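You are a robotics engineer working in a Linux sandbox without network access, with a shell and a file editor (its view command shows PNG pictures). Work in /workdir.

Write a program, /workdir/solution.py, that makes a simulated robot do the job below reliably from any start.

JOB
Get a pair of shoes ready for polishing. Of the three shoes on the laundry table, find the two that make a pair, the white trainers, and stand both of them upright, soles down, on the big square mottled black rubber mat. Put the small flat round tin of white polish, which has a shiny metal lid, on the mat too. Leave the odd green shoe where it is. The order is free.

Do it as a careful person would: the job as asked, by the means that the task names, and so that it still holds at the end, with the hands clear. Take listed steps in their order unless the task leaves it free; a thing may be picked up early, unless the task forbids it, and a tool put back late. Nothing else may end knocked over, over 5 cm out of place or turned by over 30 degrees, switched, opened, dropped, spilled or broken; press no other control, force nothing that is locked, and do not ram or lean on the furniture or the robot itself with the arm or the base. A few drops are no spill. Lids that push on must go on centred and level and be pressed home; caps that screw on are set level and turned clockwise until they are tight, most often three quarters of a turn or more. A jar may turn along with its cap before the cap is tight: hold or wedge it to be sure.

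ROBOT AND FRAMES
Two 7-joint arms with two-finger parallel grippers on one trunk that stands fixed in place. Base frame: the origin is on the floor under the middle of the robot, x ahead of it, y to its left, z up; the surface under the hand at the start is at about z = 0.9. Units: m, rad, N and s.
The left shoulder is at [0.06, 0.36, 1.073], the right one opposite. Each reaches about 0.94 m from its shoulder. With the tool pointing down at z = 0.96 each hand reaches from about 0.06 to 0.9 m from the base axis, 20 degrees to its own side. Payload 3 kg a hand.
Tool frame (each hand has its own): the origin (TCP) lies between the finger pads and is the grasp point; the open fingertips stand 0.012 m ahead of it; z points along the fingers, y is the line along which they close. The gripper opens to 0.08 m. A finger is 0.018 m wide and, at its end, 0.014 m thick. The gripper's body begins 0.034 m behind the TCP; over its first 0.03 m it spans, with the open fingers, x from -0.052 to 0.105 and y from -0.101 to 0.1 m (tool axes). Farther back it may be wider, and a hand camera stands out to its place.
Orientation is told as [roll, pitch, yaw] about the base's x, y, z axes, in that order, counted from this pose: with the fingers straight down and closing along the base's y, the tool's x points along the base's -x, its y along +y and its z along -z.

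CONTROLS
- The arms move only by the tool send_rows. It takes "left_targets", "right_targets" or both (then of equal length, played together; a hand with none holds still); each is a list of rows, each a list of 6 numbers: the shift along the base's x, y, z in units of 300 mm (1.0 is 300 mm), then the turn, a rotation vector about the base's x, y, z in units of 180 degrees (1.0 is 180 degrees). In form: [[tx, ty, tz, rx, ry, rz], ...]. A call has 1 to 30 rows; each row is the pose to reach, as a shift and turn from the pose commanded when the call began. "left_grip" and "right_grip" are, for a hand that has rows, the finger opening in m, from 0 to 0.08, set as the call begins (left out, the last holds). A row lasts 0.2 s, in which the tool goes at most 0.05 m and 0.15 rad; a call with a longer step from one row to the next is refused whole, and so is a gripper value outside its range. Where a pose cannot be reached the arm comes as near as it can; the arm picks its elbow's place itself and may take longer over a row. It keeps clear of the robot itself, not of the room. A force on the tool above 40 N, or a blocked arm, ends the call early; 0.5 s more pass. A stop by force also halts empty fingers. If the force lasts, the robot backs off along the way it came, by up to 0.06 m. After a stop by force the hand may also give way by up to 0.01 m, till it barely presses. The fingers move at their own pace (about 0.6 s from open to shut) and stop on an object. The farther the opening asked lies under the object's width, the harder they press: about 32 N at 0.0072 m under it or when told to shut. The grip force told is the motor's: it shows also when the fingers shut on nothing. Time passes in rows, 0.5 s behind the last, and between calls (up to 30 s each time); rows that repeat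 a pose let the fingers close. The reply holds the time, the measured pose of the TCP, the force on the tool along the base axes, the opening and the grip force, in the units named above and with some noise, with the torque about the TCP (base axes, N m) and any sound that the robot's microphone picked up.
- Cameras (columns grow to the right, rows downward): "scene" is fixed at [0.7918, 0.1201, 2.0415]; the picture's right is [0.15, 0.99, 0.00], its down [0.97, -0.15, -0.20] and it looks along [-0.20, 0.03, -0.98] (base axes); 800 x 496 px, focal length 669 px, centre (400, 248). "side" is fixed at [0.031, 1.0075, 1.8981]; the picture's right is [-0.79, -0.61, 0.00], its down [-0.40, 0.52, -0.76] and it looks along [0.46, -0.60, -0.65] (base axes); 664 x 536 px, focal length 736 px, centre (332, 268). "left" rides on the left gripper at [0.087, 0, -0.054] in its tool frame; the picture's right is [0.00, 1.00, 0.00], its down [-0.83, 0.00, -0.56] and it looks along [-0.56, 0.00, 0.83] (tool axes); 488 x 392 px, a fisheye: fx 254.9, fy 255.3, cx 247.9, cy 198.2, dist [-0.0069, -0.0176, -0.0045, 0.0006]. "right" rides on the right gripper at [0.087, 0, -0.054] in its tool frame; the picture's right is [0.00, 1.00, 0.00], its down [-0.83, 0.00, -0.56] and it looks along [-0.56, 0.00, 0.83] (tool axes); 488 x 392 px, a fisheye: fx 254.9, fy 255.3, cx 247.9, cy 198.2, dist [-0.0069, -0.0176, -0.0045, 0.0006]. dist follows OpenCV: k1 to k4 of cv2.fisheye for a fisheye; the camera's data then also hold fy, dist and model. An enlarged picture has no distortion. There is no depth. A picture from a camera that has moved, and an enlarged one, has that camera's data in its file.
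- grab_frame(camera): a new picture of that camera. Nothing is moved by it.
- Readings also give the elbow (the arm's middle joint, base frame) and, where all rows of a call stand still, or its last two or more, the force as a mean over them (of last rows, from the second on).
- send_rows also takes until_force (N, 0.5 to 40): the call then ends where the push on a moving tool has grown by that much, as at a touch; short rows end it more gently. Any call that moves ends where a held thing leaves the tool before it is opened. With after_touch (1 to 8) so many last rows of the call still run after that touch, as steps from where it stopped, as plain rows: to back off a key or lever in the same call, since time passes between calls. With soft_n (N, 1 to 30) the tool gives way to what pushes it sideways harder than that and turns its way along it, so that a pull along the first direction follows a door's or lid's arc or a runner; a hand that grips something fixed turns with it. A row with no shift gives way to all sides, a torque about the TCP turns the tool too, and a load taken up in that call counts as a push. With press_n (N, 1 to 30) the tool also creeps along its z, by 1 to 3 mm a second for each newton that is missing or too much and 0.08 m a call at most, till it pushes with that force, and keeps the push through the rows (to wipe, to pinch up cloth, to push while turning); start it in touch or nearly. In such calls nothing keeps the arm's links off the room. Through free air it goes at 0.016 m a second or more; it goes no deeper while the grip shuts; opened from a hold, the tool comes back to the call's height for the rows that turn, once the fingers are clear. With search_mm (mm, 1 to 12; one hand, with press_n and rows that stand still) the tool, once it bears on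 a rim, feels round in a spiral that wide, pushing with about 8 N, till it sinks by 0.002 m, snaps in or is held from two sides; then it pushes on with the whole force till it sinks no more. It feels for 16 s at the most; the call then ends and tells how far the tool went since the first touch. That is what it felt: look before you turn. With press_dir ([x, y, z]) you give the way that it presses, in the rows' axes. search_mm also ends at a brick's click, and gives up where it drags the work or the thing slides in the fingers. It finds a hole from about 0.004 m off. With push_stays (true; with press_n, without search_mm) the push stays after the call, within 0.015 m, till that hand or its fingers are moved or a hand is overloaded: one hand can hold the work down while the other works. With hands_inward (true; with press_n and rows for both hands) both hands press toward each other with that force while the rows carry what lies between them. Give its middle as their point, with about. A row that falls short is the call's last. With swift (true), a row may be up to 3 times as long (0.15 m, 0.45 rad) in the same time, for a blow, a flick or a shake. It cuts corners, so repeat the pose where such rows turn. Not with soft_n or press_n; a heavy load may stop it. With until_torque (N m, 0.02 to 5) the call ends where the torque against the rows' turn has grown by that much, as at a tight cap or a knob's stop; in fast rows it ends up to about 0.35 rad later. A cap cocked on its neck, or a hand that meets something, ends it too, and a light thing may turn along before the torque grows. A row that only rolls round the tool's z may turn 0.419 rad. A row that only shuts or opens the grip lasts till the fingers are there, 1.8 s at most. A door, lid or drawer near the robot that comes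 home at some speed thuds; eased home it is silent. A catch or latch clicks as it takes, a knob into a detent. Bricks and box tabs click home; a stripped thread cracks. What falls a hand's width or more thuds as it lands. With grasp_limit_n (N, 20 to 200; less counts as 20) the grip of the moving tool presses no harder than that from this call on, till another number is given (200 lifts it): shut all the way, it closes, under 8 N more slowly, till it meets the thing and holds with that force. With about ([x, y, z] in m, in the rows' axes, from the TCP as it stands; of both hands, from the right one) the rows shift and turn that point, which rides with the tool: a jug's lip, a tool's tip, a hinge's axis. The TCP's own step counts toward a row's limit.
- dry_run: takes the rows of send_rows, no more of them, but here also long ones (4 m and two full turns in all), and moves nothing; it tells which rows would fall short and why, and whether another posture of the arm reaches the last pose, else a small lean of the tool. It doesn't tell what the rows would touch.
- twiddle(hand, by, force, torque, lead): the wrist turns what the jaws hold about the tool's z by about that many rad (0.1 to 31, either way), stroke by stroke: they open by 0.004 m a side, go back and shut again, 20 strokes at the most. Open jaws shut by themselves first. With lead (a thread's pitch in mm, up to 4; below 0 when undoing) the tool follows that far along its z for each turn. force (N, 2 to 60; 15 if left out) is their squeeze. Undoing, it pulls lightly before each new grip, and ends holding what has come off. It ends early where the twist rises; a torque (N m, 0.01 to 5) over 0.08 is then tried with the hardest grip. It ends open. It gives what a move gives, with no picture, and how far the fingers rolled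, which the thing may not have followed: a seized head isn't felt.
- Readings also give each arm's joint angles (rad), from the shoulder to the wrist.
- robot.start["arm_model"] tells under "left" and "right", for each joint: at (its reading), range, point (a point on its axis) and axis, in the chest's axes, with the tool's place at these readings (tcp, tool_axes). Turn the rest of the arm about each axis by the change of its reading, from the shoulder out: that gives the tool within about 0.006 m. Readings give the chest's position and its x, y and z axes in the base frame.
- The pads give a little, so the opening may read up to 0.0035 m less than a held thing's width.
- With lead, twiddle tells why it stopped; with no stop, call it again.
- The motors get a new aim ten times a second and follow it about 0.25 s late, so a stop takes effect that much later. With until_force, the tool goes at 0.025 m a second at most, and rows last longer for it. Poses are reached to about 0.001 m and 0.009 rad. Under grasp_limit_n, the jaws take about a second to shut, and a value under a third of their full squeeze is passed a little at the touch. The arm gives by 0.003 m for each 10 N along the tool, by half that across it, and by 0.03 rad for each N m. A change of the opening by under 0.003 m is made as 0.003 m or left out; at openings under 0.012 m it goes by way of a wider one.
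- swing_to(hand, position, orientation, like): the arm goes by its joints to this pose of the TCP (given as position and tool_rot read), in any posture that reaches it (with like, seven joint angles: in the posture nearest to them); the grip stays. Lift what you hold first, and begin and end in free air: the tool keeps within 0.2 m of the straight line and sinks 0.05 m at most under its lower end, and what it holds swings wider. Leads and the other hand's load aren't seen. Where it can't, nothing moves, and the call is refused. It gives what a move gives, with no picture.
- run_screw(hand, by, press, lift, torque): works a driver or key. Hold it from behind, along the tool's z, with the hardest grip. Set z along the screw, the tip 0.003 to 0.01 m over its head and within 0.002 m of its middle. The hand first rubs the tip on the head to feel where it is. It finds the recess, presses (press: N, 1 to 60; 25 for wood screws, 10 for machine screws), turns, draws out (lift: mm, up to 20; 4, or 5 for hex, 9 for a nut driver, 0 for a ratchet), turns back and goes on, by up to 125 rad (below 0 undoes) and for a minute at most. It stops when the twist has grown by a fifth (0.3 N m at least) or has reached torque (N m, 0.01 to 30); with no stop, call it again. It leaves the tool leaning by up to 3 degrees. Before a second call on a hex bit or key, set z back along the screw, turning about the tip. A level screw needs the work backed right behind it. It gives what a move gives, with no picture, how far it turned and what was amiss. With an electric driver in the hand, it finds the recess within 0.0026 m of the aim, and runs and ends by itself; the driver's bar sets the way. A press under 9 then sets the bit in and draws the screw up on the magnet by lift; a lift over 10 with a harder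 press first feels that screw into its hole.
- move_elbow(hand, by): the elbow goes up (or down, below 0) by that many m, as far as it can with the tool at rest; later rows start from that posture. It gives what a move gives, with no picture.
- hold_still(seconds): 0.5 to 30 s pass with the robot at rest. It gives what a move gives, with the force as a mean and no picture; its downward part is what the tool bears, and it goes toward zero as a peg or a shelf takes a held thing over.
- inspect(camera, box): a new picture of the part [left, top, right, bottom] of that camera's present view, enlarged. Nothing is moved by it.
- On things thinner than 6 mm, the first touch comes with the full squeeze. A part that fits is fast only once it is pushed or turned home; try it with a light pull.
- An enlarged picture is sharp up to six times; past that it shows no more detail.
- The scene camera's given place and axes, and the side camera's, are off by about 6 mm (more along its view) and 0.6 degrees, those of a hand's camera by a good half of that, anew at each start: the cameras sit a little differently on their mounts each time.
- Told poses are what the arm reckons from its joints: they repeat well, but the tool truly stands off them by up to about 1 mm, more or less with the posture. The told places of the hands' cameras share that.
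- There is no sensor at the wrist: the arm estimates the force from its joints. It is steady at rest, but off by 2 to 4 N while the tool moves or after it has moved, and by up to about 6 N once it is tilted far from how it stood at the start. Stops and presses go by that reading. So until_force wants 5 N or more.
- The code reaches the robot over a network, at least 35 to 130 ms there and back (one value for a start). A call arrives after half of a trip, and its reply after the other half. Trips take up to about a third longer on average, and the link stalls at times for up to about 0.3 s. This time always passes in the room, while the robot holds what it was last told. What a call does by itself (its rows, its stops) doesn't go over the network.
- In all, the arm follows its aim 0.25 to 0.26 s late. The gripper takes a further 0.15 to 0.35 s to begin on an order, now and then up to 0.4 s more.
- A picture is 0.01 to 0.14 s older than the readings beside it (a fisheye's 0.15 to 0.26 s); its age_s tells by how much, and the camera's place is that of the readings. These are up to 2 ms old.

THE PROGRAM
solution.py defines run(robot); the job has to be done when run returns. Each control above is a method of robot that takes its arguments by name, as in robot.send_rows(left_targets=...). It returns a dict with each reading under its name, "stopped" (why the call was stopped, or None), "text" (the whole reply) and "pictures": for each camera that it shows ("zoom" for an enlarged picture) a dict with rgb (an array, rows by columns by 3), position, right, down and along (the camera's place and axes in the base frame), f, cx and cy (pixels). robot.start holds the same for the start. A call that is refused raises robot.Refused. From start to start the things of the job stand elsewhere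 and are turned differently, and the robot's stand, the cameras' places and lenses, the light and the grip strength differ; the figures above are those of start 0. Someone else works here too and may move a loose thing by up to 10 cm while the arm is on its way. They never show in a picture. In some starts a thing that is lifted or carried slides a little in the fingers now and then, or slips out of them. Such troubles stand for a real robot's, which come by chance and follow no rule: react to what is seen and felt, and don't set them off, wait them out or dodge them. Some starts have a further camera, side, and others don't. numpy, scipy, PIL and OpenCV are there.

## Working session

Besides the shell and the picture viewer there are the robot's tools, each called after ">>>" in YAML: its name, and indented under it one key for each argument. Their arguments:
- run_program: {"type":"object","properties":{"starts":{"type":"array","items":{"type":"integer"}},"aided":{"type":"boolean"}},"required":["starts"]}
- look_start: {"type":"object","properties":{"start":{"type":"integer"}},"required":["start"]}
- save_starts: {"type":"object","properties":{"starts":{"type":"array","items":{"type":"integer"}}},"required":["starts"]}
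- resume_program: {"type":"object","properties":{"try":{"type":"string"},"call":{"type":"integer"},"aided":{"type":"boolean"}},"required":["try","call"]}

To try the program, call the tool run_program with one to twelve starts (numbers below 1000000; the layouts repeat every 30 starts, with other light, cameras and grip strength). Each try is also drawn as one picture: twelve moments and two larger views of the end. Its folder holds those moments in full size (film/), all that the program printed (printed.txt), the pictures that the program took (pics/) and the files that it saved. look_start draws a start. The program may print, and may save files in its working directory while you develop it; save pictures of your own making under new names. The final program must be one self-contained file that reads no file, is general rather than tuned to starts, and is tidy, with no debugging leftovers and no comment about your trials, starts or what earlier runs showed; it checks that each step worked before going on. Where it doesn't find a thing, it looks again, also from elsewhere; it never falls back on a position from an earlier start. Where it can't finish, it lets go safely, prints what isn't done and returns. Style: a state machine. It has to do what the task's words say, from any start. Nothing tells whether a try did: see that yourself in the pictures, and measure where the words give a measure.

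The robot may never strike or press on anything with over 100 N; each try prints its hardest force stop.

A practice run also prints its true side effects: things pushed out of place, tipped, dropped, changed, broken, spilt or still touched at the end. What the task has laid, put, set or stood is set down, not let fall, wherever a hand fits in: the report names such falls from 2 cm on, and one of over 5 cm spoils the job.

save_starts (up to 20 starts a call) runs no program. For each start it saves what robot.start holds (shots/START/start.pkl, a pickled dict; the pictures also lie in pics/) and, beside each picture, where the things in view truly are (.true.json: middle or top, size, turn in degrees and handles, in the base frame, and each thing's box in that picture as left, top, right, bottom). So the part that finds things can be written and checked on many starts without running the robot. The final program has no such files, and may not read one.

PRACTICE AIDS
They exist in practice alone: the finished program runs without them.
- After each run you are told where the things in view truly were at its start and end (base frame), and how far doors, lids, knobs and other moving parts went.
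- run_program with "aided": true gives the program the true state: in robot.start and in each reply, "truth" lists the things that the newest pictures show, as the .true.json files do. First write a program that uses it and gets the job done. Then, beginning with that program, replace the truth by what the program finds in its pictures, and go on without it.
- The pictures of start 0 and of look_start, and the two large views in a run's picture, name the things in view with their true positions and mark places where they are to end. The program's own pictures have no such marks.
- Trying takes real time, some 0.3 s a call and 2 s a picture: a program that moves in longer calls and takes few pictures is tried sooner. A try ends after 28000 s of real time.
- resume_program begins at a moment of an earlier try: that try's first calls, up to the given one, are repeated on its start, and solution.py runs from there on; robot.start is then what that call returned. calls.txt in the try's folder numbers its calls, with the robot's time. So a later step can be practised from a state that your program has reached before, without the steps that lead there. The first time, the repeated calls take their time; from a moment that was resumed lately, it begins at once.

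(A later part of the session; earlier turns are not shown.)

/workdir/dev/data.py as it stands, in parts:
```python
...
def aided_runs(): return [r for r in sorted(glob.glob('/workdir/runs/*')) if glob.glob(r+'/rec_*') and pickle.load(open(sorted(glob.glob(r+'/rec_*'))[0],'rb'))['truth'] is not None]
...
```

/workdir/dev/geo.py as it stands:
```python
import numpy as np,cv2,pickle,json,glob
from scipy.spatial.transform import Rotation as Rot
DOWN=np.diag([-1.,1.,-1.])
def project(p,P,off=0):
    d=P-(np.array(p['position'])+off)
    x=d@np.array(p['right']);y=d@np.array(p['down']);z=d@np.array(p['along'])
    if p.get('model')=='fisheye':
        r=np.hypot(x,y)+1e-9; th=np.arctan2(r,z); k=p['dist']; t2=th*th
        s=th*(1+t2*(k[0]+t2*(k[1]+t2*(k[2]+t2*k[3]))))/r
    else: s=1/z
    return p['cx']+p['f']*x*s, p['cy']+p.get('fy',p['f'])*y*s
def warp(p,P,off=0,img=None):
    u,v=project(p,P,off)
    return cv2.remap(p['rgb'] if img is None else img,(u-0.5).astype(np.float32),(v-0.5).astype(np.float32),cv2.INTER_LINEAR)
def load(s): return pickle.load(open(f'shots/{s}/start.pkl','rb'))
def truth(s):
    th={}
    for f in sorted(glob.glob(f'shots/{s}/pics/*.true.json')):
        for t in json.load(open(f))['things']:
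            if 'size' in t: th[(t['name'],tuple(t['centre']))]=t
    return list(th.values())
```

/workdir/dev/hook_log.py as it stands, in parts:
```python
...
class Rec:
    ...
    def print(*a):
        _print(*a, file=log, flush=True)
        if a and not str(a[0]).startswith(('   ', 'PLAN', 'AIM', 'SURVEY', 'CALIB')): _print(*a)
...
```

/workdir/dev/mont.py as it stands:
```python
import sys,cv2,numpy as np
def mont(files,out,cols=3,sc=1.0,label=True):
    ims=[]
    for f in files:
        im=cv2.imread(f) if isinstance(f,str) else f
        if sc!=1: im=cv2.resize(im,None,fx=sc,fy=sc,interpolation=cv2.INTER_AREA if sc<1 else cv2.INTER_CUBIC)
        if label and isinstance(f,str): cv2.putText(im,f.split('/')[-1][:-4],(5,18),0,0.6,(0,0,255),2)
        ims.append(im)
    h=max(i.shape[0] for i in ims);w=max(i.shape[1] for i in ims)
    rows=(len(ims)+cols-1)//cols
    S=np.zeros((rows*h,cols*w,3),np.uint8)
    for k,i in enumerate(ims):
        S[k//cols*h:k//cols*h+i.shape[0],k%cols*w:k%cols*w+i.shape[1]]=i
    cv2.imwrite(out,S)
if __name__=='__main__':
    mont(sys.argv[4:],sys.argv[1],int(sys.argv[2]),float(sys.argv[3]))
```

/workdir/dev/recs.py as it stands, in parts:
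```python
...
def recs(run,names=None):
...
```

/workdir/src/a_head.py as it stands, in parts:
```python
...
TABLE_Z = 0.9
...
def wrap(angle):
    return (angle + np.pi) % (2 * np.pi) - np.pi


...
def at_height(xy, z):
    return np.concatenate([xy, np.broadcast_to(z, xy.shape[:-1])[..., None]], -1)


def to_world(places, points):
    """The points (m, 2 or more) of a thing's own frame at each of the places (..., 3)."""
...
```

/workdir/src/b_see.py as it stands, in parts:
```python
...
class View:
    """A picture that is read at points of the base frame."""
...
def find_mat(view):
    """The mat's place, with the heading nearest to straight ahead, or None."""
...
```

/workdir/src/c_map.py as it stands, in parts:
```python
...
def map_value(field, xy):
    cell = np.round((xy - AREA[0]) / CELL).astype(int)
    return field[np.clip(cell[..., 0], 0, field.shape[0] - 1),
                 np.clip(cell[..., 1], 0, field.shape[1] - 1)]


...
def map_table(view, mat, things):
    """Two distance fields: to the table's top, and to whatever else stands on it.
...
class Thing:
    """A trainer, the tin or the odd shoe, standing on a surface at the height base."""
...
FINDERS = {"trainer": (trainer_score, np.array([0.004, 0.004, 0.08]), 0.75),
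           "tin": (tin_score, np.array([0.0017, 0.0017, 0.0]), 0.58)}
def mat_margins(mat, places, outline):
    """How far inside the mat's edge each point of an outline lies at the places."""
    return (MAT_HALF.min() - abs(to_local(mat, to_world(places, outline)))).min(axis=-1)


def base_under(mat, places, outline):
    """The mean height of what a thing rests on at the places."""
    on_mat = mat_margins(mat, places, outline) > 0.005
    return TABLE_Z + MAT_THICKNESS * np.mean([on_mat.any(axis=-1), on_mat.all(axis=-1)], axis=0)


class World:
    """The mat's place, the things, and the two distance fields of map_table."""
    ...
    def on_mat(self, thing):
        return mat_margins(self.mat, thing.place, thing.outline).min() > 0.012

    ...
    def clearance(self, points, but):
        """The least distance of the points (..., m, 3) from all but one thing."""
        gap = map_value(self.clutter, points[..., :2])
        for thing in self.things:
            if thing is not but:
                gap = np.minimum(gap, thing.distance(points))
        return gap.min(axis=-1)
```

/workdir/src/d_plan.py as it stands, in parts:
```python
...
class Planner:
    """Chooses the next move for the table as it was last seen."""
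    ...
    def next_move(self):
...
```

>>> run_program:
  starts: [30,31,32,34,36,37,38,39,40,41]
  aided: true

```text
start 30: the program ran to its end; ended at 156 s after 85 calls; force stops 0; side effects: none; picture: runs/012_start30/film.png
truly, at the start (base frame, m): white polish tin middle [0.587, 0.478, 0.912], turned -3.0 degrees; rubber mat middle [0.672, -0.182, 0.904], turned 90.0 degrees; trainer middle [0.556, 0.208, 0.945], turned 111.0 degrees; trainer middle [0.748, 0.345, 0.945], turned -102.0 degrees; garden clog middle [0.662, 0.577, 0.945], turned 177.0 degrees
truly, at the end (base frame, m): white polish tin middle [0.57, -0.05, 0.92], turned -152.0 degrees; rubber mat middle [0.672, -0.182, 0.904], turned 90.0 degrees; trainer middle [0.671, -0.308, 0.953], turned -178.0 degrees; trainer middle [0.629, -0.178, 0.953], turned 1.0 degrees; garden clog middle [0.662, 0.577, 0.945], turned 177.0 degrees; kitchen scale tare button middle [0.552, -0.655, 0.919], slid to -0.0 (shut 0.0, open 0.002); kitchen scale middle [0.638, -0.6, 0.909], turned -90.0 degrees
truly, parts that move: kitchen scale tare button slides from 0 (shut) to 2 (open) mm: -0 at the start, -0 to -0 on the way, -0 at the end; spray bottle trigger turns from 0 (shut) to 20 (open) degrees: -0 at the start, -0 to -0 on the way, -0 at the end
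Both trainers and the tin are on the mat.

start 31: the program ran to its end; ended at 157 s after 87 calls; force stops 0; side effects: none; picture: runs/012_start31/film.png
truly, at the start (base frame, m): white polish tin middle [0.753, 0.521, 0.912], turned 90.0 degrees; rubber mat middle [0.701, -0.222, 0.904], turned 3.0 degrees; trainer middle [0.617, 0.18, 0.945], turned 90.0 degrees; trainer middle [0.775, 0.21, 0.945], turned 67.0 degrees; garden clog middle [0.942, 0.517, 0.945], turned 0.0 degrees
truly, at the end (base frame, m): white polish tin middle [0.592, -0.09, 0.92], turned 18.0 degrees; rubber mat middle [0.701, -0.222, 0.904], turned 3.0 degrees; trainer middle [0.706, -0.346, 0.953], turned 3.0 degrees; trainer middle [0.658, -0.208, 0.953], turned 3.0 degrees; garden clog middle [0.942, 0.517, 0.945], turned 0.0 degrees; kitchen scale tare button middle [0.552, -0.705, 0.919], slid to -0.0 (shut 0.0, open 0.002); kitchen scale middle [0.638, -0.65, 0.909], turned -90.0 degrees
truly, parts that move: kitchen scale tare button slides from 0 (shut) to 2 (open) mm: -0 at the start, -0 to -0 on the way, -0 at the end; spray bottle trigger turns from 0 (shut) to 20 (open) degrees: -0 at the start, -0 to -0 on the way, -0 at the end; iron heat dial turns from 0 (shut) to 270 (open) degrees: 0 at the start, 0 to 0 on the way, 0 at the end
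Both trainers and the tin are on the mat.

start 32: the program ran to its end; ended at 215 s after 131 calls; force stops 0; side effects: none; picture: runs/012_start32/film.png
truly, at the start (base frame, m): white polish tin middle [0.532, 0.421, 0.912], turned 16.0 degrees; rubber mat middle [0.69, -0.239, 0.904], turned 0.0 degrees; trainer middle [0.57, 0.171, 0.945], turned 90.0 degrees; trainer middle [0.845, 0.204, 0.945], turned 1.0 degrees; garden clog middle [0.71, 0.569, 0.945], turned -168.0 degrees; kitchen scale middle [0.638, -0.6, 0.909], turned -90.0 degrees; measuring beaker middle [0.998, -0.329, 0.975], turned 0.0 degrees; softener salt tub middle [1.008, -0.1, 0.96], turned 0.0 degrees
truly, at the end (base frame, m): white polish tin middle [0.59, -0.107, 0.92], turned -1.0 degrees; rubber mat middle [0.69, -0.239, 0.904], turned 0.0 degrees; trainer middle [0.689, -0.367, 0.953], turned -2.0 degrees; trainer middle [0.668, -0.238, 0.953], turned -1.0 degrees; garden clog middle [0.71, 0.569, 0.945], turned -168.0 degrees; kitchen scale tare button middle [0.552, -0.655, 0.919], slid to -0.0 (shut 0.0, open 0.002); kitchen scale middle [0.638, -0.6, 0.909], turned -90.0 degrees
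truly, parts that move: kitchen scale tare button slides from 0 (shut) to 2 (open) mm: -0 at the start, -0 to -0 on the way, -0 at the end; iron heat dial turns from 0 (shut) to 270 (open) degrees: 0 at the start, 0 to 0 on the way, 0 at the end
tin: it slipped out of the fingers
tin: it slipped out of the fingers
Both trainers and the tin are on the mat.

start 34: the program ran to its end; ended at 322 s after 175 calls; force stops 0; side effects: none; picture: runs/012_start34/film.png
truly, at the start (base frame, m): white polish tin middle [0.562, 0.518, 0.912], turned -51.0 degrees; rubber mat middle [0.69, -0.243, 0.904], turned 0.0 degrees; trainer middle [0.628, 0.056, 0.945], turned -175.0 degrees; trainer middle [0.764, 0.306, 0.945], turned 134.0 degrees; garden clog middle [0.935, 0.551, 0.945], turned -156.0 degrees
truly, at the end (base frame, m): white polish tin middle [0.59, -0.112, 0.92], turned -74.0 degrees; rubber mat middle [0.69, -0.243, 0.904], turned 0.0 degrees; trainer middle [0.686, -0.367, 0.953], turned 180.0 degrees; trainer middle [0.682, -0.236, 0.953], turned 180.0 degrees; garden clog middle [0.935, 0.551, 0.945], turned -156.0 degrees; kitchen scale tare button middle [0.552, -0.655, 0.919], slid to -0.0 (shut 0.0, open 0.002); kitchen scale middle [0.638, -0.6, 0.909], turned -90.0 degrees
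truly, parts that move: kitchen scale tare button slides from 0 (shut) to 2 (open) mm: -0 at the start, -0 to -0 on the way, -0 at the end; iron heat dial turns from 0 (shut) to 270 (open) degrees: 0 at the start, 0 to 0 on the way, 0 at the end
tin: it slipped out of the fingers
tin: it slipped out of the fingers
tin: it slipped out of the fingers
Both trainers and the tin are on the mat.

start 36: the program ran to its end; ended at 227 s after 128 calls; force stops 0; side effects: none; picture: runs/012_start36/film.png
truly, at the start (base frame, m): white polish tin middle [0.53, 0.412, 0.912], turned 107.0 degrees; rubber mat middle [0.649, -0.38, 0.904], turned 0.0 degrees; trainer middle [0.545, 0.004, 0.945], turned 80.0 degrees; trainer middle [0.806, 0.062, 0.945], turned -12.0 degrees; garden clog middle [0.901, 0.396, 0.945], turned 3.0 degrees; detergent cup middle [0.957, 0.25, 0.943], turned 0.0 degrees; spray bottle trigger middle [1.038, 0.087, 1.125], turned to -0.0 degrees (shut 0.0, open 20.0); spray bottle middle [1.038, 0.05, 1.035], turned -90.0 degrees
truly, at the end (base frame, m): white polish tin middle [0.552, -0.249, 0.92], turned 105.0 degrees; rubber mat middle [0.649, -0.38, 0.904], turned 0.0 degrees; trainer middle [0.654, -0.511, 0.953], turned 3.0 degrees; trainer middle [0.654, -0.359, 0.953], turned -4.0 degrees; garden clog middle [0.901, 0.396, 0.945], turned 3.0 degrees
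truly, parts that move: spray bottle trigger turns from 0 (shut) to 20 (open) degrees: -0 at the start, -0 to -0 on the way, -0 at the end; kitchen scale tare button slides from 0 (shut) to 2 (open) mm: -0 at the start, -0 to -0 on the way, -0 at the end; tumble dryer start button slides from 0 (shut) to 2 (open) mm: -0 at the start, -0 to -0 on the way, -0 at the end; tumble dryer power button slides from 0 (shut) to 2 (open) mm: -0 at the start, -0 to -0 on the way, -0 at the end
tin: the grip missed it
Both trainers and the tin are on the mat.

start 37: the program ran to its end; ended at 227 s after 129 calls; force stops 0; side effects: none; picture: runs/012_start37/film.png
truly, at the start (base frame, m): white polish tin middle [0.554, 0.514, 0.912], turned -18.0 degrees; rubber mat middle [0.699, -0.124, 0.904], turned -80.0 degrees; trainer middle [0.587, 0.28, 0.945], turned 90.0 degrees; trainer middle [0.797, 0.264, 0.945], turned 47.0 degrees; garden clog middle [0.828, 0.552, 0.945], turned 135.0 degrees; softener salt tub middle [1.008, -0.05, 0.96], turned 0.0 degrees
truly, at the end (base frame, m): white polish tin middle [0.578, -0.008, 0.92], turned -29.0 degrees; rubber mat middle [0.699, -0.124, 0.904], turned -80.0 degrees; trainer middle [0.698, -0.122, 0.953], turned -170.0 degrees; trainer middle [0.718, -0.249, 0.953], turned 10.0 degrees; garden clog middle [0.828, 0.552, 0.945], turned 135.0 degrees; kitchen scale tare button middle [0.552, -0.605, 0.919], slid to -0.0 (shut 0.0, open 0.002); kitchen scale middle [0.638, -0.55, 0.909], turned -90.0 degrees
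truly, parts that move: kitchen scale tare button slides from 0 (shut) to 2 (open) mm: -0 at the start, -0 to -0 on the way, -0 at the end; spray bottle trigger turns from 0 (shut) to 20 (open) degrees: -0 at the start, -0 to -0 on the way, -0 at the end; iron heat dial turns from 0 (shut) to 270 (open) degrees: 0 at the start, 0 to 0 on the way, 0 at the end; tumble dryer start button slides from 0 (shut) to 2 (open) mm: -0 at the start, -0 to -0 on the way, -0 at the end
tin: the fingers met something
Both trainers and the tin are on the mat.

start 38: the program ran to its end; ended at 192 s after 110 calls; force stops 0; side effects: none; picture: runs/012_start38/film.png
truly, at the start (base frame, m): white polish tin middle [0.529, 0.659, 0.912], turned 171.0 degrees; rubber mat middle [0.69, -0.175, 0.904], turned 0.0 degrees; trainer middle [0.607, 0.183, 0.945], turned 102.0 degrees; trainer middle [0.779, 0.37, 0.945], turned -106.0 degrees; garden clog middle [0.635, 0.555, 0.945], turned 93.0 degrees
truly, at the end (base frame, m): white polish tin middle [0.587, -0.039, 0.92], turned 156.0 degrees; rubber mat middle [0.69, -0.175, 0.904], turned 0.0 degrees; trainer middle [0.689, -0.291, 0.953], turned -179.0 degrees; trainer middle [0.649, -0.17, 0.953], turned 1.0 degrees; garden clog middle [0.635, 0.555, 0.945], turned 93.0 degrees; kitchen scale tare button middle [0.552, -0.605, 0.919], slid to -0.0 (shut 0.0, open 0.002); kitchen scale middle [0.638, -0.55, 0.909], turned -90.0 degrees
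truly, parts that move: kitchen scale tare button slides from 0 (shut) to 2 (open) mm: -0 at the start, -0 to -0 on the way, -0 at the end; iron heat dial turns from 0 (shut) to 270 (open) degrees: 0 at the start, 0 to 0 on the way, 0 at the end; spray bottle trigger turns from 0 (shut) to 20 (open) degrees: -0 at the start, -0 to -0 on the way, -0 at the end; tumble dryer start button slides from 0 (shut) to 2 (open) mm: -0 at the start, -0 to -0 on the way, -0 at the end; tumble dryer power button slides from 0 (shut) to 2 (open) mm: -0 at the start, -0 to -0 on the way, -0 at the end
Both trainers and the tin are on the mat.

start 39: the program ran to its end; ended at 156 s after 85 calls; force stops 0; side effects: none; picture: runs/012_start39/film.png
truly, at the start (base frame, m): white polish tin middle [0.523, 0.55, 0.912], turned 51.0 degrees; rubber mat middle [0.668, -0.184, 0.904], turned 83.0 degrees; trainer middle [0.599, 0.28, 0.945], turned 91.0 degrees; trainer middle [0.861, 0.279, 0.945], turned 34.0 degrees; garden clog middle [0.804, 0.527, 0.945], turned -13.0 degrees; softener salt tub middle [1.008, -0.1, 0.96], turned 0.0 degrees; measuring beaker middle [0.998, -0.233, 0.975], turned 0.0 degrees
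truly, at the end (base frame, m): white polish tin middle [0.539, -0.033, 0.92], turned 45.0 degrees; rubber mat middle [0.668, -0.184, 0.904], turned 83.0 degrees; trainer middle [0.648, -0.155, 0.953], turned -6.0 degrees; trainer middle [0.613, -0.28, 0.953], turned -12.0 degrees; garden clog middle [0.804, 0.527, 0.945], turned -13.0 degrees; kitchen scale tare button middle [0.552, -0.655, 0.919], slid to -0.0 (shut 0.0, open 0.002); kitchen scale middle [0.638, -0.6, 0.909], turned -90.0 degrees
truly, parts that move: kitchen scale tare button slides from 0 (shut) to 2 (open) mm: -0 at the start, -0 to -0 on the way, -0 at the end; spray bottle trigger turns from 0 (shut) to 20 (open) degrees: -0 at the start, -0 to -0 on the way, -0 at the end; tumble dryer start button slides from 0 (shut) to 2 (open) mm: -0 at the start, -0 to -0 on the way, -0 at the end
Both trainers and the tin are on the mat.

start 40: the program ran to its end; ended at 194 s after 108 calls; force stops 0; side effects: none; picture: runs/012_start40/film.png
truly, at the start (base frame, m): white polish tin middle [0.683, 0.158, 0.912], turned 16.0 degrees; rubber mat middle [0.69, -0.273, 0.904], turned 0.0 degrees; trainer middle [0.57, 0.137, 0.945], turned 90.0 degrees; trainer middle [0.825, 0.101, 0.945], turned -104.0 degrees; garden clog middle [0.575, 0.424, 0.945], turned -53.0 degrees; kitchen scale middle [0.638, -0.65, 0.909], turned -90.0 degrees
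truly, at the end (base frame, m): white polish tin middle [0.588, -0.142, 0.92], turned 16.0 degrees; rubber mat middle [0.69, -0.273, 0.904], turned 0.0 degrees; trainer middle [0.688, -0.402, 0.953], turned 1.0 degrees; trainer middle [0.687, -0.264, 0.953], turned -179.0 degrees; garden clog middle [0.575, 0.424, 0.945], turned -53.0 degrees; kitchen scale tare button middle [0.552, -0.705, 0.919], slid to -0.0 (shut 0.0, open 0.002); kitchen scale middle [0.638, -0.65, 0.909], turned -90.0 degrees
truly, parts that move: kitchen scale tare button slides from 0 (shut) to 2 (open) mm: -0 at the start, -0 to -0 on the way, -0 at the end; iron heat dial turns from 0 (shut) to 270 (open) degrees: 0 at the start, 0 to 0 on the way, 0 at the end; spray bottle trigger turns from 0 (shut) to 20 (open) degrees: -0 at the start, -0 to -0 on the way, -0 at the end
Both trainers and the tin are on the mat.

start 41: the program ran to its end; ended at 158 s after 87 calls; force stops 0; side effects: none; picture: runs/012_start41/film.png
truly, at the start (base frame, m): white polish tin middle [0.642, 0.448, 0.912], turned -89.0 degrees; rubber mat middle [0.692, -0.157, 0.904], turned 180.0 degrees; trainer middle [0.572, 0.212, 0.945], turned 108.0 degrees; trainer middle [0.782, 0.248, 0.945], turned 66.0 degrees; garden clog middle [0.829, 0.561, 0.945], turned -160.0 degrees; softener salt tub middle [1.008, -0.1, 0.96], turned 0.0 degrees
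truly, at the end (base frame, m): white polish tin middle [0.597, -0.027, 0.92], turned -150.0 degrees; rubber mat middle [0.692, -0.157, 0.904], turned 180.0 degrees; trainer middle [0.693, -0.284, 0.953], turned 180.0 degrees; trainer middle [0.653, -0.154, 0.953], turned 1.0 degrees; garden clog middle [0.829, 0.561, 0.945], turned -160.0 degrees; kitchen scale tare button middle [0.552, -0.655, 0.919], slid to -0.0 (shut 0.0, open 0.002); kitchen scale middle [0.638, -0.6, 0.909], turned -90.0 degrees
truly, parts that move: kitchen scale tare button slides from 0 (shut) to 2 (open) mm: -0 at the start, -0 to -0 on the way, -0 at the end; iron heat dial turns from 0 (shut) to 270 (open) degrees: 0 at the start, 0 to 0 on the way, 0 at the end; spray bottle trigger turns from 0 (shut) to 20 (open) degrees: -0 at the start, -0 to -0 on the way, -0 at the end; tumble dryer start button slides from 0 (shut) to 2 (open) mm: -0 at the start, -0 to -0 on the way, -0 at the end
Both trainers and the tin are on the mat.
```

```bash
cd /workdir && python3 dev/sum.py '012*'; for s in 34 36 37; do echo == $s; awk '/^PLAN tin/{p=1} p' runs/012_start$s/log.txt | grep -v 'locate trainer\|swing\|pic zoom\|^SURVEY' | sed 's/T \[[^]]*\]//' | cut -c1-200 | head -60; done
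```

```text
012_start30 plans 3 cost 3.9 min zoom tr/tin 0.87 0.79 close 1.28 0.8 rej []
012_start31 plans 3 cost 5.0 min zoom tr/tin 1.17 0.75 close 1.43 0.79 rej []
012_start32 plans 5 cost 4.9 min zoom tr/tin 1.14 0.78 close 1.32 0.85 rej []
       tin: it slipped out of the fingers
       tin: it slipped out of the fingers
012_start34 plans 7 cost 5.7 min zoom tr/tin 1.1 0.78 close 1.13 0.74 rej []
       tin: it slipped out of the fingers
       tin: it slipped out of the fingers
       tin: it slipped out of the fingers
012_start36 plans 5 cost 5.3 min zoom tr/tin 1.24 0.74 close 1.45 0.75 rej []
       tin: the grip missed it
012_start37 plans 5 cost 4.6 min zoom tr/tin 1.21 0.83 close 1.19 0.71 rej []
       tin: the fingers met something
012_start38 plans 4 cost 10.6 min zoom tr/tin 1.14 0.83 close 1.37 0.73 rej []
012_start39 plans 3 cost 4.7 min zoom tr/tin 1.32 0.89 close 1.38 0.9 rej []
012_start40 plans 4 cost 8.4 min zoom tr/tin 1.33 0.72 close 1.11 0.83 rej []
012_start41 plans 3 cost 3.5 min zoom tr/tin 1.26 0.76 close 1.39 0.78 rej []
== 34
PLAN tin left turn 0 p 0.00 r 0.00 drag False h 0.04 relay False cost 1.3 [0.558 0.518 4.974] [0.572 0.206 4.975] [0.572 0.206 4.975] [ 0.586 -0.107  4.975]
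   #87 pic left
   locate tin f255 [0.562 0.52  4.974] 0.83 <0,2,-0> 
   #90 pic left
   locate tin f255 [0.562 0.521 4.974] 0.86 <-0,3,-0> 
AIM [0.562 0.521 4.974] <-0,3,-0> GRIP
   #92 t=177.6 left [0.562, 0.5207, 0.9325] [0.007, 0.0, -1.312] w 0.08 F [0.6, -0.7, 1.2]  
   #93 t=179.4 left [0.5611, 0.5205, 0.9152] [-0.004, 0.001, -1.304] w 0.08 F [0.5, -0.1, 1.6]  
   #94 t=181.5 left [0.5611, 0.5205, 0.9153] [-0.004, 0.001, -1.304] w 0.0715 F [0.6, 0.0, 1.4]  
   #95 t=182.5 left [0.5616, 0.5215, 0.955] [0.0, 0.002, -1.31] w 0.0622 F [0.8, -0.7, -0.9]  
   #96 t=183.1 left [0.5616, 0.5191, 0.9552] [0.0, 0.002, -1.31] w 0.0118 F [0.6, -0.8, 0.0]  stopped in row 1 (left hand): the held thing left the tool; cp is now the measured one
tin: it slipped out of the fingers
   #102 pic scene tin[0.556 0.518 0.912]-52.0/0
   locate tin f4521 [0.552 0.517 0.   ] 0.87 <-4,-1,0> 
PLAN tin left turn 0 p -0.20 r 0.00 drag False h 0.04 relay False cost 1.9 [0.552 0.517 4.974] [0.569 0.205 4.975] [0.569 0.205 4.975] [ 0.586 -0.107  4.976]
   #109 pic left
   locate tin f255 [0.557 0.52  4.974] 0.88 <1,2,-0> 
   #112 pic left
   locate tin f255 [0.556 0.521 4.974] 0.89 <-0,3,-0> 
AIM [0.556 0.521 4.974] <-0,3,-0> GRIP
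   #114 t=213.7 left [0.5551, 0.5209, 0.9314] [0.0, -0.199, -1.316] w 0.0798 F [0.0, 1.0, 1.3]  
   #115 t=215.6 left [0.5563, 0.5204, 0.9161] [-0.002, -0.2, -1.307] w 0.0798 F [1.7, 1.5, 1.3]  
   #116 t=217.6 left [0.5563, 0.5204, 0.9162] [-0.002, -0.2, -1.307] w 0.0715 F [1.7, 1.8, 1.0]  
   #117 t=218.7 left [0.5558, 0.5212, 0.9553] [-0.002, -0.199, -1.307] w 0.0715 F [2.4, 0.5, -1.7]  
   #118 t=221.9 left [0.5686, 0.2049, 0.9572] [0.007, -0.204, -1.309] w 0.0715 F [0.9, 1.1, -1.1]  
   #119 t=223.8 left [0.5753, 0.0831, 0.957] [0.006, -0.199, -1.307] w 0.0 F [1.3, 0.7, -0.1]  stopped in row 6 (left hand): the held thing left the tool; cp is now the measured one
tin: it slipped out of the fingers
   #125 pic scene tin[0.587 0.172 0.912]-48.0/0
   locate tin f4188 [0.584 0.172 0.   ] 0.84 <-3,0,-0> 
PLAN tin right turn 0 p 0.00 r 0.00 drag False h 0.04 relay False cost 0.7 [0.584 0.172 5.76 ] [0.585 0.033 5.499] [0.585 0.033 5.499] [ 0.586 -0.107  5.238]
   #132 pic right
   locate tin f255 [0.584 0.175 5.76 ] 0.74 <-3,3,0> 
   #135 pic right
   locate tin f255 [0.585 0.175 5.76 ] 0.76 <-2,3,0> 
AIM [0.585 0.175 5.76 ] <-2,3,0> GRIP
   #137 t=255.6 right [0.5844, 0.1751, 0.9302] [0.002, 0.0, -0.522] w 0.08 F [0.8, 0.6, -0.5]  
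   #138 t=257.5 right [0.5848, 0.175, 0.9146] [0.002, 0.0, -0.522] w 0.08 F [0.4, -1.0, 0.4]  
   #139 t=260.3 right [0.5851, 0.1752, 0.915] [-0.004, 0.0, -0.522] w 0.072 F [0.3, -1.1, 2.1]  
   #140 t=261.3 right [0.5843, 0.1749, 0.9546] [0.0, 0.0, -0.522] w 0.072 F [0.1, 0.0, -1.7]  
   #141 t=263.3 right [0.585, 0.0321, 0.9543] [0.003, 0.003, -0.789] w 0.072 F [1.3, 0.2, -0.5]  
   #142 t=265.3 right [0.5856, -0.0966, 0.9556] [-0.002, 0.002, -1.028] w 0.022 F [1.1, -0.7, -0.1]  stopped in row 6 (right hand): the held thing left the tool; cp is now the measured one
tin: it slipped out of the fingers
   #148 pic scene tin[ 0.591 -0.019  0.918]-72.0/9
   locate tin f4011 [ 0.585 -0.019  0.   ] 0.78 <-6,-0,-0> 
PLAN tin right turn 0 p -0.20 r 0.00 drag False h 0.04 relay False cost 0.8 [ 0.585 -0.019  5.498] [ 0.586 -0.064  5.498] [ 0.586 -0.064  5.498] [ 0.586 -0.109  5.499]
   #155 pic right
   locate tin f255 [ 0.589 -0.018  5.498] 0.74 <-2,1,0> 
   #158 pic right
   locate tin f255 [ 0.59  -0.015  5.498] 0.75 <-1,4,0> 
AIM [ 0.59  -0.015  5.498] <-1,4,0> GRIP
   #160 t=297.3 right [0.5907, -0.0154, 0.9416] [0.0, -0.201, -0.789] w 0.0798 F [0.3, -1.1, -0.9]  
   #161 t=299.2 right [0.5905, -0.0153, 0.9242] [0.0, -0.201, -0.789] w 0.0798 F [0.9, -0.3, 0.0]  
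   #162 t=301.2 right [0.5904, -0.0153, 0.9242] [0.002, -0.199, -0.784] w 0.0715 F [0.7, -0.2, 0.3]  
   #163 t=302.3 right [0.5904, -0.0141, 0.9564] [0.0, -0.199, -0.784] w 0.0715 F [1.1, -1.8, -1.0]  
   #164 t=303.5 right [0.5848, -0.065, 0.9554] [-0.005, -0.201, -0.789] w 0.0715 F [-0.7, -0.7, -1.4]  
   #165 t=304.6 right [0.5857, -0.1086, 0.9567] [0.003, -0.199, -0.782] w 0.0715 F [0.3, 0.6, -1.4]  
   #166 t=307.6 right [0.5867, -0.1096, 0.9286] [0.002, -0.199, -0.782] w 0.07 F [0.2, -0.7, -0.5]  stopped in row 12 (right hand): TOUCH; cp now lies on the row's line, as far along as the tool got
   #172 pic scene tin[ 0.59  -0.112  0.92 ]-74.0/0
   locate tin f3902 [ 0.588 -0.112  0.   ] 0.92 <-2,0,0> 
Both trainers and the tin are on the mat.
== 36
PLAN tin left turn 0 p 0.00 r 0.00 drag False h 0.04 relay True cost 5.0 [0.53  0.408 5.76 ] [0.58  0.264 5.76 ] [0.58  0.264 5.76 ] [0.63 0.12 5.76]
   #64 pic left
   locate tin f255 [0.529 0.411 5.76 ] 0.75 <-1,-1,-0> 
   #67 pic left
   locate tin f255 [0.528 0.412 5.76 ] 0.75 <-2,-0,-0> 
AIM [0.528 0.412 5.76 ] <-2,-0,-0> GRIP
   #69 t=121.9 left [0.5278, 0.4112, 0.9318] [0.004, 0.002, -0.52] w 0.0801 F [1.9, -0.3, 1.1]  
   #70 t=123.6 left [0.528, 0.4117, 0.915] [-0.005, -0.002, -0.529] w 0.0801 F [1.7, -0.5, -0.5]  
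   #71 t=126.0 left [0.5279, 0.4116, 0.915] [-0.005, -0.002, -0.529] w 0.0 F [1.6, -0.5, -0.4]  
tin: the grip missed it
   #77 pic scene tin[0.562 0.349 0.912]104.0/0
   locate tin f4169 [0.563 0.345 0.   ] 0.87 <1,-4,-0> 
PLAN tin left turn 0 p 0.20 r 0.00 drag False h 0.04 relay True cost 5.3 [0.563 0.345 5.76 ] [0.597 0.233 5.76 ] [0.597 0.233 5.76 ] [0.63 0.12 5.76]
   #84 pic left
   locate tin f255 [0.562 0.349 5.76 ] 0.76 <0,-0,0> 
   #87 pic left
   locate tin f255 [0.56  0.348 5.76 ] 0.79 <-2,-1,0> 
AIM [0.56  0.348 5.76 ] <-2,-1,0> GRIP
   #89 t=156.7 left [0.5604, 0.3488, 0.9312] [0.007, 0.196, -0.521] w 0.0801 F [1.3, 1.0, -0.5]  
   #90 t=158.5 left [0.5601, 0.3473, 0.9162] [-0.005, 0.201, -0.524] w 0.0801 F [2.4, -0.4, 2.2]  
   #91 t=160.5 left [0.5602, 0.3473, 0.9162] [-0.005, 0.199, -0.524] w 0.0712 F [2.3, -0.4, 2.1]  
   #92 t=161.5 left [0.5606, 0.3483, 0.9566] [0.002, 0.202, -0.522] w 0.0712 F [2.1, -0.5, -3.1]  
   #93 t=163.1 left [0.5961, 0.2324, 0.9554] [-0.004, 0.201, -0.532] w 0.0712 F [2.4, 1.2, -1.3]  
   #94 t=165.0 left [0.6302, 0.1198, 0.9563] [0.0, 0.199, -0.524] w 0.0712 F [2.1, 0.5, -1.2]  
   #95 t=168.9 left [0.6304, 0.1203, 0.9163] [-0.002, 0.199, -0.524] w 0.0712 F [2.6, -1.2, -0.1]  stopped in row 16 (left hand): TOUCH; cp now lies on the row's line, as far along as the tool got
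   #101 pic scene tin[0.632 0.12  0.912]104.0/0
   locate tin f4047 [0.633 0.12  0.   ] 0.74 <1,-0,-0> 
PLAN tin left turn 0 p -0.20 r 0.00 drag False h 0.04 relay False cost 2.2 [0.633 0.12  4.712] [ 0.66  -0.157  4.722] [ 0.66  -0.157  4.722] [ 0.551 -0.249  4.731]
   #108 pic left
   locate tin f255 [0.632 0.121 4.712] 0.92 <-0,1,0> 
   #111 pic left
   locate tin f255 [0.63  0.12  4.712] 0.89 <-2,-0,0> 
AIM [0.63  0.12  4.712] <-2,-0,0> GRIP
   #113 t=200.1 left [0.6297, 0.1195, 0.9339] [0.0, -0.204, -1.571] w 0.0801 F [1.1, -0.7, -0.3]  
   #114 t=201.9 left [0.6297, 0.1193, 0.9158] [0.0, -0.204, -1.571] w 0.0801 F [1.0, -0.8, -0.6]  
   #115 t=203.8 left [0.6299, 0.1194, 0.9163] [-0.002, -0.196, -1.572] w 0.0718 F [0.7, -1.2, -1.8]  
   #116 t=204.8 left [0.6305, 0.1194, 0.956] [-0.004, -0.2, -1.565] w 0.0718 F [-0.2, -0.2, -1.7]  
   #117 t=207.8 left [0.6602, -0.1568, 0.9562] [0.004, -0.199, -1.566] w 0.0718 F [1.5, -0.5, -1.3]  
   #118 t=209.6 left [0.5522, -0.2491, 0.9563] [0.001, -0.203, -1.551] w 0.0718 F [2.6, 1.3, -1.2]  
   #119 t=213.0 left [0.5516, -0.2499, 0.924] [0.001, -0.201, -1.551] w 0.0718 F [0.7, 0.7, -0.4]  stopped in row 14 (left hand): TOUCH; cp now lies on the row's line, as far along as the tool got
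   #125 pic scene tin[ 0.552 -0.249  0.92 ]105.0/0 trainer[ 0.654 -0.511  0.953]3.0/0
   locate tin f4107 [ 0.557 -0.252  0.   ] 0.89 <5,-3,-0> 
Both trainers and the tin are on the mat.
== 37
PLAN tin left turn 0 p 0.00 r 0.00 drag False h 0.04 relay False cost 1.1 [0.559 0.507 5.76 ] [0.568 0.249 5.713] [0.568 0.249 5.713] [ 0.577 -0.009  5.666]
   #91 pic left
   locate tin f255 [0.553 0.515 5.76 ] 0.71 <-1,1,-0> 
   #94 pic left
   locate tin f255 [0.552 0.516 5.76 ] 0.76 <-2,2,-0> 
AIM [0.552 0.516 5.76 ] <-2,2,-0> GRIP
   #96 t=173.4 left [0.5524, 0.5152, 0.9366] [-0.003, 0.0, -0.524] w 0.0798 F [-0.2, 1.1, -2.7]  stopped in row 30 (left hand): TOUCH; cp now lies on the row's line, as far along as the tool got
tin: the fingers met something
   #102 pic scene tin[0.568 0.466 0.912]-25.0/0
   locate tin f4097 [0.573 0.459 0.   ] 0.84 <5,-7,-0> 
PLAN tin left turn 0 p -0.20 r 0.00 drag False h 0.04 relay False cost 1.6 [0.573 0.459 4.712] [0.575 0.225 4.666] [0.575 0.225 4.666] [ 0.577 -0.009  4.619]
   #109 pic left
   locate tin f255 [0.567 0.467 4.712] 0.91 <-1,1,0> 
   #112 pic left
   locate tin f255 [0.566 0.465 4.712] 0.87 <-2,-1,0> 
AIM [0.566 0.465 4.712] <-2,-1,0> GRIP
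   #114 t=201.6 left [0.5657, 0.4647, 0.9328] [-0.003, -0.199, -1.569] w 0.0798 F [0.3, -0.7, -1.7]  
   #115 t=203.3 left [0.5659, 0.4646, 0.9163] [0.004, -0.199, -1.576] w 0.0798 F [1.4, -1.6, 0.7]  
   #116 t=205.1 left [0.5659, 0.4646, 0.9165] [0.005, -0.199, -1.576] w 0.07 F [1.5, -1.7, 0.7]  
   #117 t=206.0 left [0.5656, 0.4654, 0.9566] [0.0, -0.202, -1.569] w 0.07 F [0.7, -1.7, -2.1]  
   #118 t=208.7 left [0.5747, 0.2244, 0.9561] [0.004, -0.203, -1.62] w 0.07 F [2.0, -0.4, -1.7]  
   #119 t=211.2 left [0.5767, -0.0078, 0.9559] [0.0, -0.197, -1.665] w 0.07 F [-0.5, 0.6, -1.3]  
   #120 t=214.6 left [0.5773, -0.0086, 0.9243] [0.0, -0.197, -1.663] w 0.0696 F [0.1, -1.4, -1.3]  stopped in row 14 (left hand): TOUCH; cp now lies on the row's line, as far along as the tool got
   #126 pic scene tin[ 0.578 -0.008  0.92 ]-29.0/0
   locate tin f3998 [ 0.578 -0.01   0.   ] 0.83 <0,-2,-0> 
Both trainers and the tin are on the mat.
```

```bash
cd /workdir && export OMP_NUM_THREADS=1 && cat dev/t5.py | head -40; cat > dev/t23.py <<'E'
from data import *
import time,copy
def base_world(run):
    d=list(recs(run,['scene']))[1]; T=d['T']; mat=[p for n,p,_,_ in T if n=='mat'][0]; mat[2]=wrap(4*mat[2])/4
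    m=find_mat(View(d['pic'])); v=View(d['pic'],[*(mat-m)[:2],0])
    w=World(); w.mat=mat; w.things=[Thing(n,p) for n,p,_,_ in T if n!='mat']; w.table,w.clutter=map_table(v,mat,w.things); return w
def fits(w,t,gap):
    fp=at_height(to_world(t.place,t.outline),TABLE_Z)
    return w.clearance(fp,t)>gap and map_value(w.table,fp[:,:2]).max()<0.0 and mat_margins(w.mat,t.place,t.outline).max()<0.0
def play(w):
    log=[]; relays=0
    for k in range(9):
        if all(w.on_mat(t) for t in w.things if t.name in FINDERS): return True,log
        m=Planner(w,[],relays).next_move()
        if m is None: return False,log
        log.append(f"{m.thing.name[:2]}{m.grasp.hand[0]}{'D'*m.grasp.drags}{'R'*m.relay}{'H'*(m.height>0.1)}{m.cost:.0f}"); relays+=m.relay
        m.thing.place=m.route[-1].copy(); m.thing.base=float(base_under(w.mat,m.thing.place,m.thing.outline))
    return False,log
if __name__=='__main__':
    runs={int(r.split('start')[1])%30:r for r in aided_runs()}
    W={s:base_world(r) for s,r in sorted(runs.items())}; pickle.dump({s:(w.mat,[(t.name,t.place) for t in w.things],w.table,w.clutter) for s,w in W.items()},open('/tmp/worlds.pkl','wb'))
    for seed in range(int(sys.argv[1]),int(sys.argv[2])):
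        rng=np.random.default_rng(seed); s=list(W)[seed%len(W)]; w=copy.deepcopy(W[s])
        for t in [t for t in w.things for _ in range(2)]:
            for _ in range(200):
                old=t.place; t.place=old+rng.normal(size=3)*[.03,.04,.6]
                if fits(w,t,0.02) and (t.name=='odd shoe' or t.place[0]<0.86 and t.place[1]<(0.67 if t.is_tin else 0.42)): break
                t.place=old
        t=[t for t in w.things if t.name in FINDERS][rng.integers(3)]
        for _ in range(200):
            old=t.place; a=rng.uniform(0,7); r=rng.uniform(.05,.1); t.place=old+[r*np.cos(a),r*np.sin(a),0]
            if fits(w,t,0.005): break
            t.place=old
        start=[(t.name,t.place.copy()) for t in w.things]; t0=time.time(); ok,log=play(w)
        print(seed,s,'ok' if ok else 'FAIL',*log,'%.0fs'%(time.time()-t0),*([] if ok else [f'{t.name}{t.place}' for t in w.things]),flush=True)
        if not ok or any('H' in l for l in log): pickle.dump((s,start,[(t.name,t.place) for t in w.things]),open(f'/tmp/fail_{seed}.pkl','wb'))
E
nohup python3 -W ignore dev/t23.py 0 100 > /tmp/p0.txt 2>&1 &
nohup python3 -W ignore dev/t23.py 100 200 > /tmp/p1.txt 2>&1 &
sleep 100; cat /tmp/p0.txt /tmp/p1.txt
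```

```text
import sys,time; sys.path.insert(0,'dev')
from geo import load,truth
from mont import mont
exec(''.join(open(f'src/{n}.py').read() for n in('a_head','b_see','c_map','d_plan')))
np.set_printoptions(precision=2,suppress=True,linewidth=200)
def world_of(s):
    T=truth(s); P=lambda t:np.r_[t['centre'][:2],np.radians(t['yaw'])]
    m=P([t for t in T if t['name']=='rubber mat'][0]); m[2]=wrap(4*m[2])/4
    N={'trainer':'trainer','white polish tin':'tin','garden clog':'odd'}
    things=[Thing(N[t['name']],P(t)) for t in T if t['name'] in N]
    xy=map_points(0.)[...,:2]
    table=distance_to((xy[...,0]>0.49)&(xy[...,0]<1.1)&(xy[...,1]<0.68))
    clutter=distance_to(xy[...,0]>0.99)
    return World(m,things,table,clutter)
def px(xy): return np.round(np.stack([(0.8-xy[...,1])*400,(1.1-xy[...,0])*400],-1)).astype(np.int32)
def play(w,im=None,log=print):
    nr=0
    for k in range(8):
        if all(w.on_mat(t) for t in w.things if t.name!='odd'): return k
        t0=time.time(); mv=Planner(w,[],nr).next_move()
        if mv is None: log('   NO MOVE'); return None
        g=mv.grasp; nr+=mv.relay
        log(f'   {mv.thing.name:8}{g.hand:6} turn {g.turn:.0f} p {g.pitch:.2f} r {g.roll:.2f} h {mv.height} cost {mv.cost:.1f}',mv.route[0],'->',mv.route[-1],'mat',to_local(w.mat,mv.route[-1,:2]),'%.1fs'%(time.time()-t0))
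        if im is not None:
            c=(255,0,0) if g.hand=='left' else (0,0,255)
            cv2.polylines(im,[px(mv.route[:,:2])],False,c,1)
            cv2.polylines(im,[cv2.convexHull(px(to_world(mv.route[-1],mv.thing.outline)))],True,c,1)
            cv2.putText(im,str(k),tuple(int(v) for v in px(mv.route[-1,:2])),0,0.5,c,1)
        mv.thing.place=mv.route[-1].copy(); mv.thing.base=float(base_under(w.mat,mv.thing.place,mv.thing.outline))
if __name__=='__main__':
    ims=[]
    for s in range(20):
        w=world_of(s); print(s)
        im=np.full((280,580,3),255,np.uint8); cv2.putText(im,str(s),(5,20),0,0.7,(0,0,0),2)
        cv2.fillConvexPoly(im,cv2.convexHull(px(to_world(w.mat,grid([-.205,.205],[-.205,.205])))),(220,220,220))
        for t in w.things: cv2.fillConvexPoly(im,cv2.convexHull(px(to_world(t.place,t.outline))),(0,200,0) if t.name=='odd' else (150,150,150))
        play(w,im); ims.append(im)
    mont(ims,'dev/m.png',4,0.8)
0 0 ok trr1 trl4 til4 5s
1 1 ok trr1 trl5 til2 5s
2 2 ok trr2 trl5 til2 6s
3 3 ok trr1 trl5 til2 5s
4 4 ok trr2 trl5 til1 5s
5 5 ok trr2 trlR8 trr2 til5 9s
6 6 ok trr3 trrDR16 trr2 til2 10s
7 7 ok trlR4 trr1 trl3 til1 16s
8 8 ok trlR4 trr1 trl6 til7 13s
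9 9 ok trr2 trl6 til2 5s
10 10 FAIL trr2 til1 7s tin[ 0.59  -0.138  3.665] trainer[ 0.69  -0.398  3.142] trainer[ 0.875  0.073 -1.895] odd shoe[ 0.633  0.452 -2.023]
11 11 ok trr5 trl3 til2 6s
100 0 ok trr1 trl5 til4 5s
101 1 ok trr2 trl5 til2 5s
102 2 ok trr2 trl6 til2 6s
103 3 ok trlR6 trr1 trl6 til2 12s
104 4 ok trr2 trlR6 trr2 til1 12s
105 5 ok trr2 trr5 til2 7s
106 6 ok trr2 trr6 til2 7s
107 7 ok trlR6 trr1 trl3 til1 15s
108 8 ok trr3 trl5 tilH14 6s
109 9 ok trl5 trl4 til4 7s
110 10 ok trr1 trlDR15 trr2 til1 8s
111 11 ok trr2 trl5 til2 5s
```

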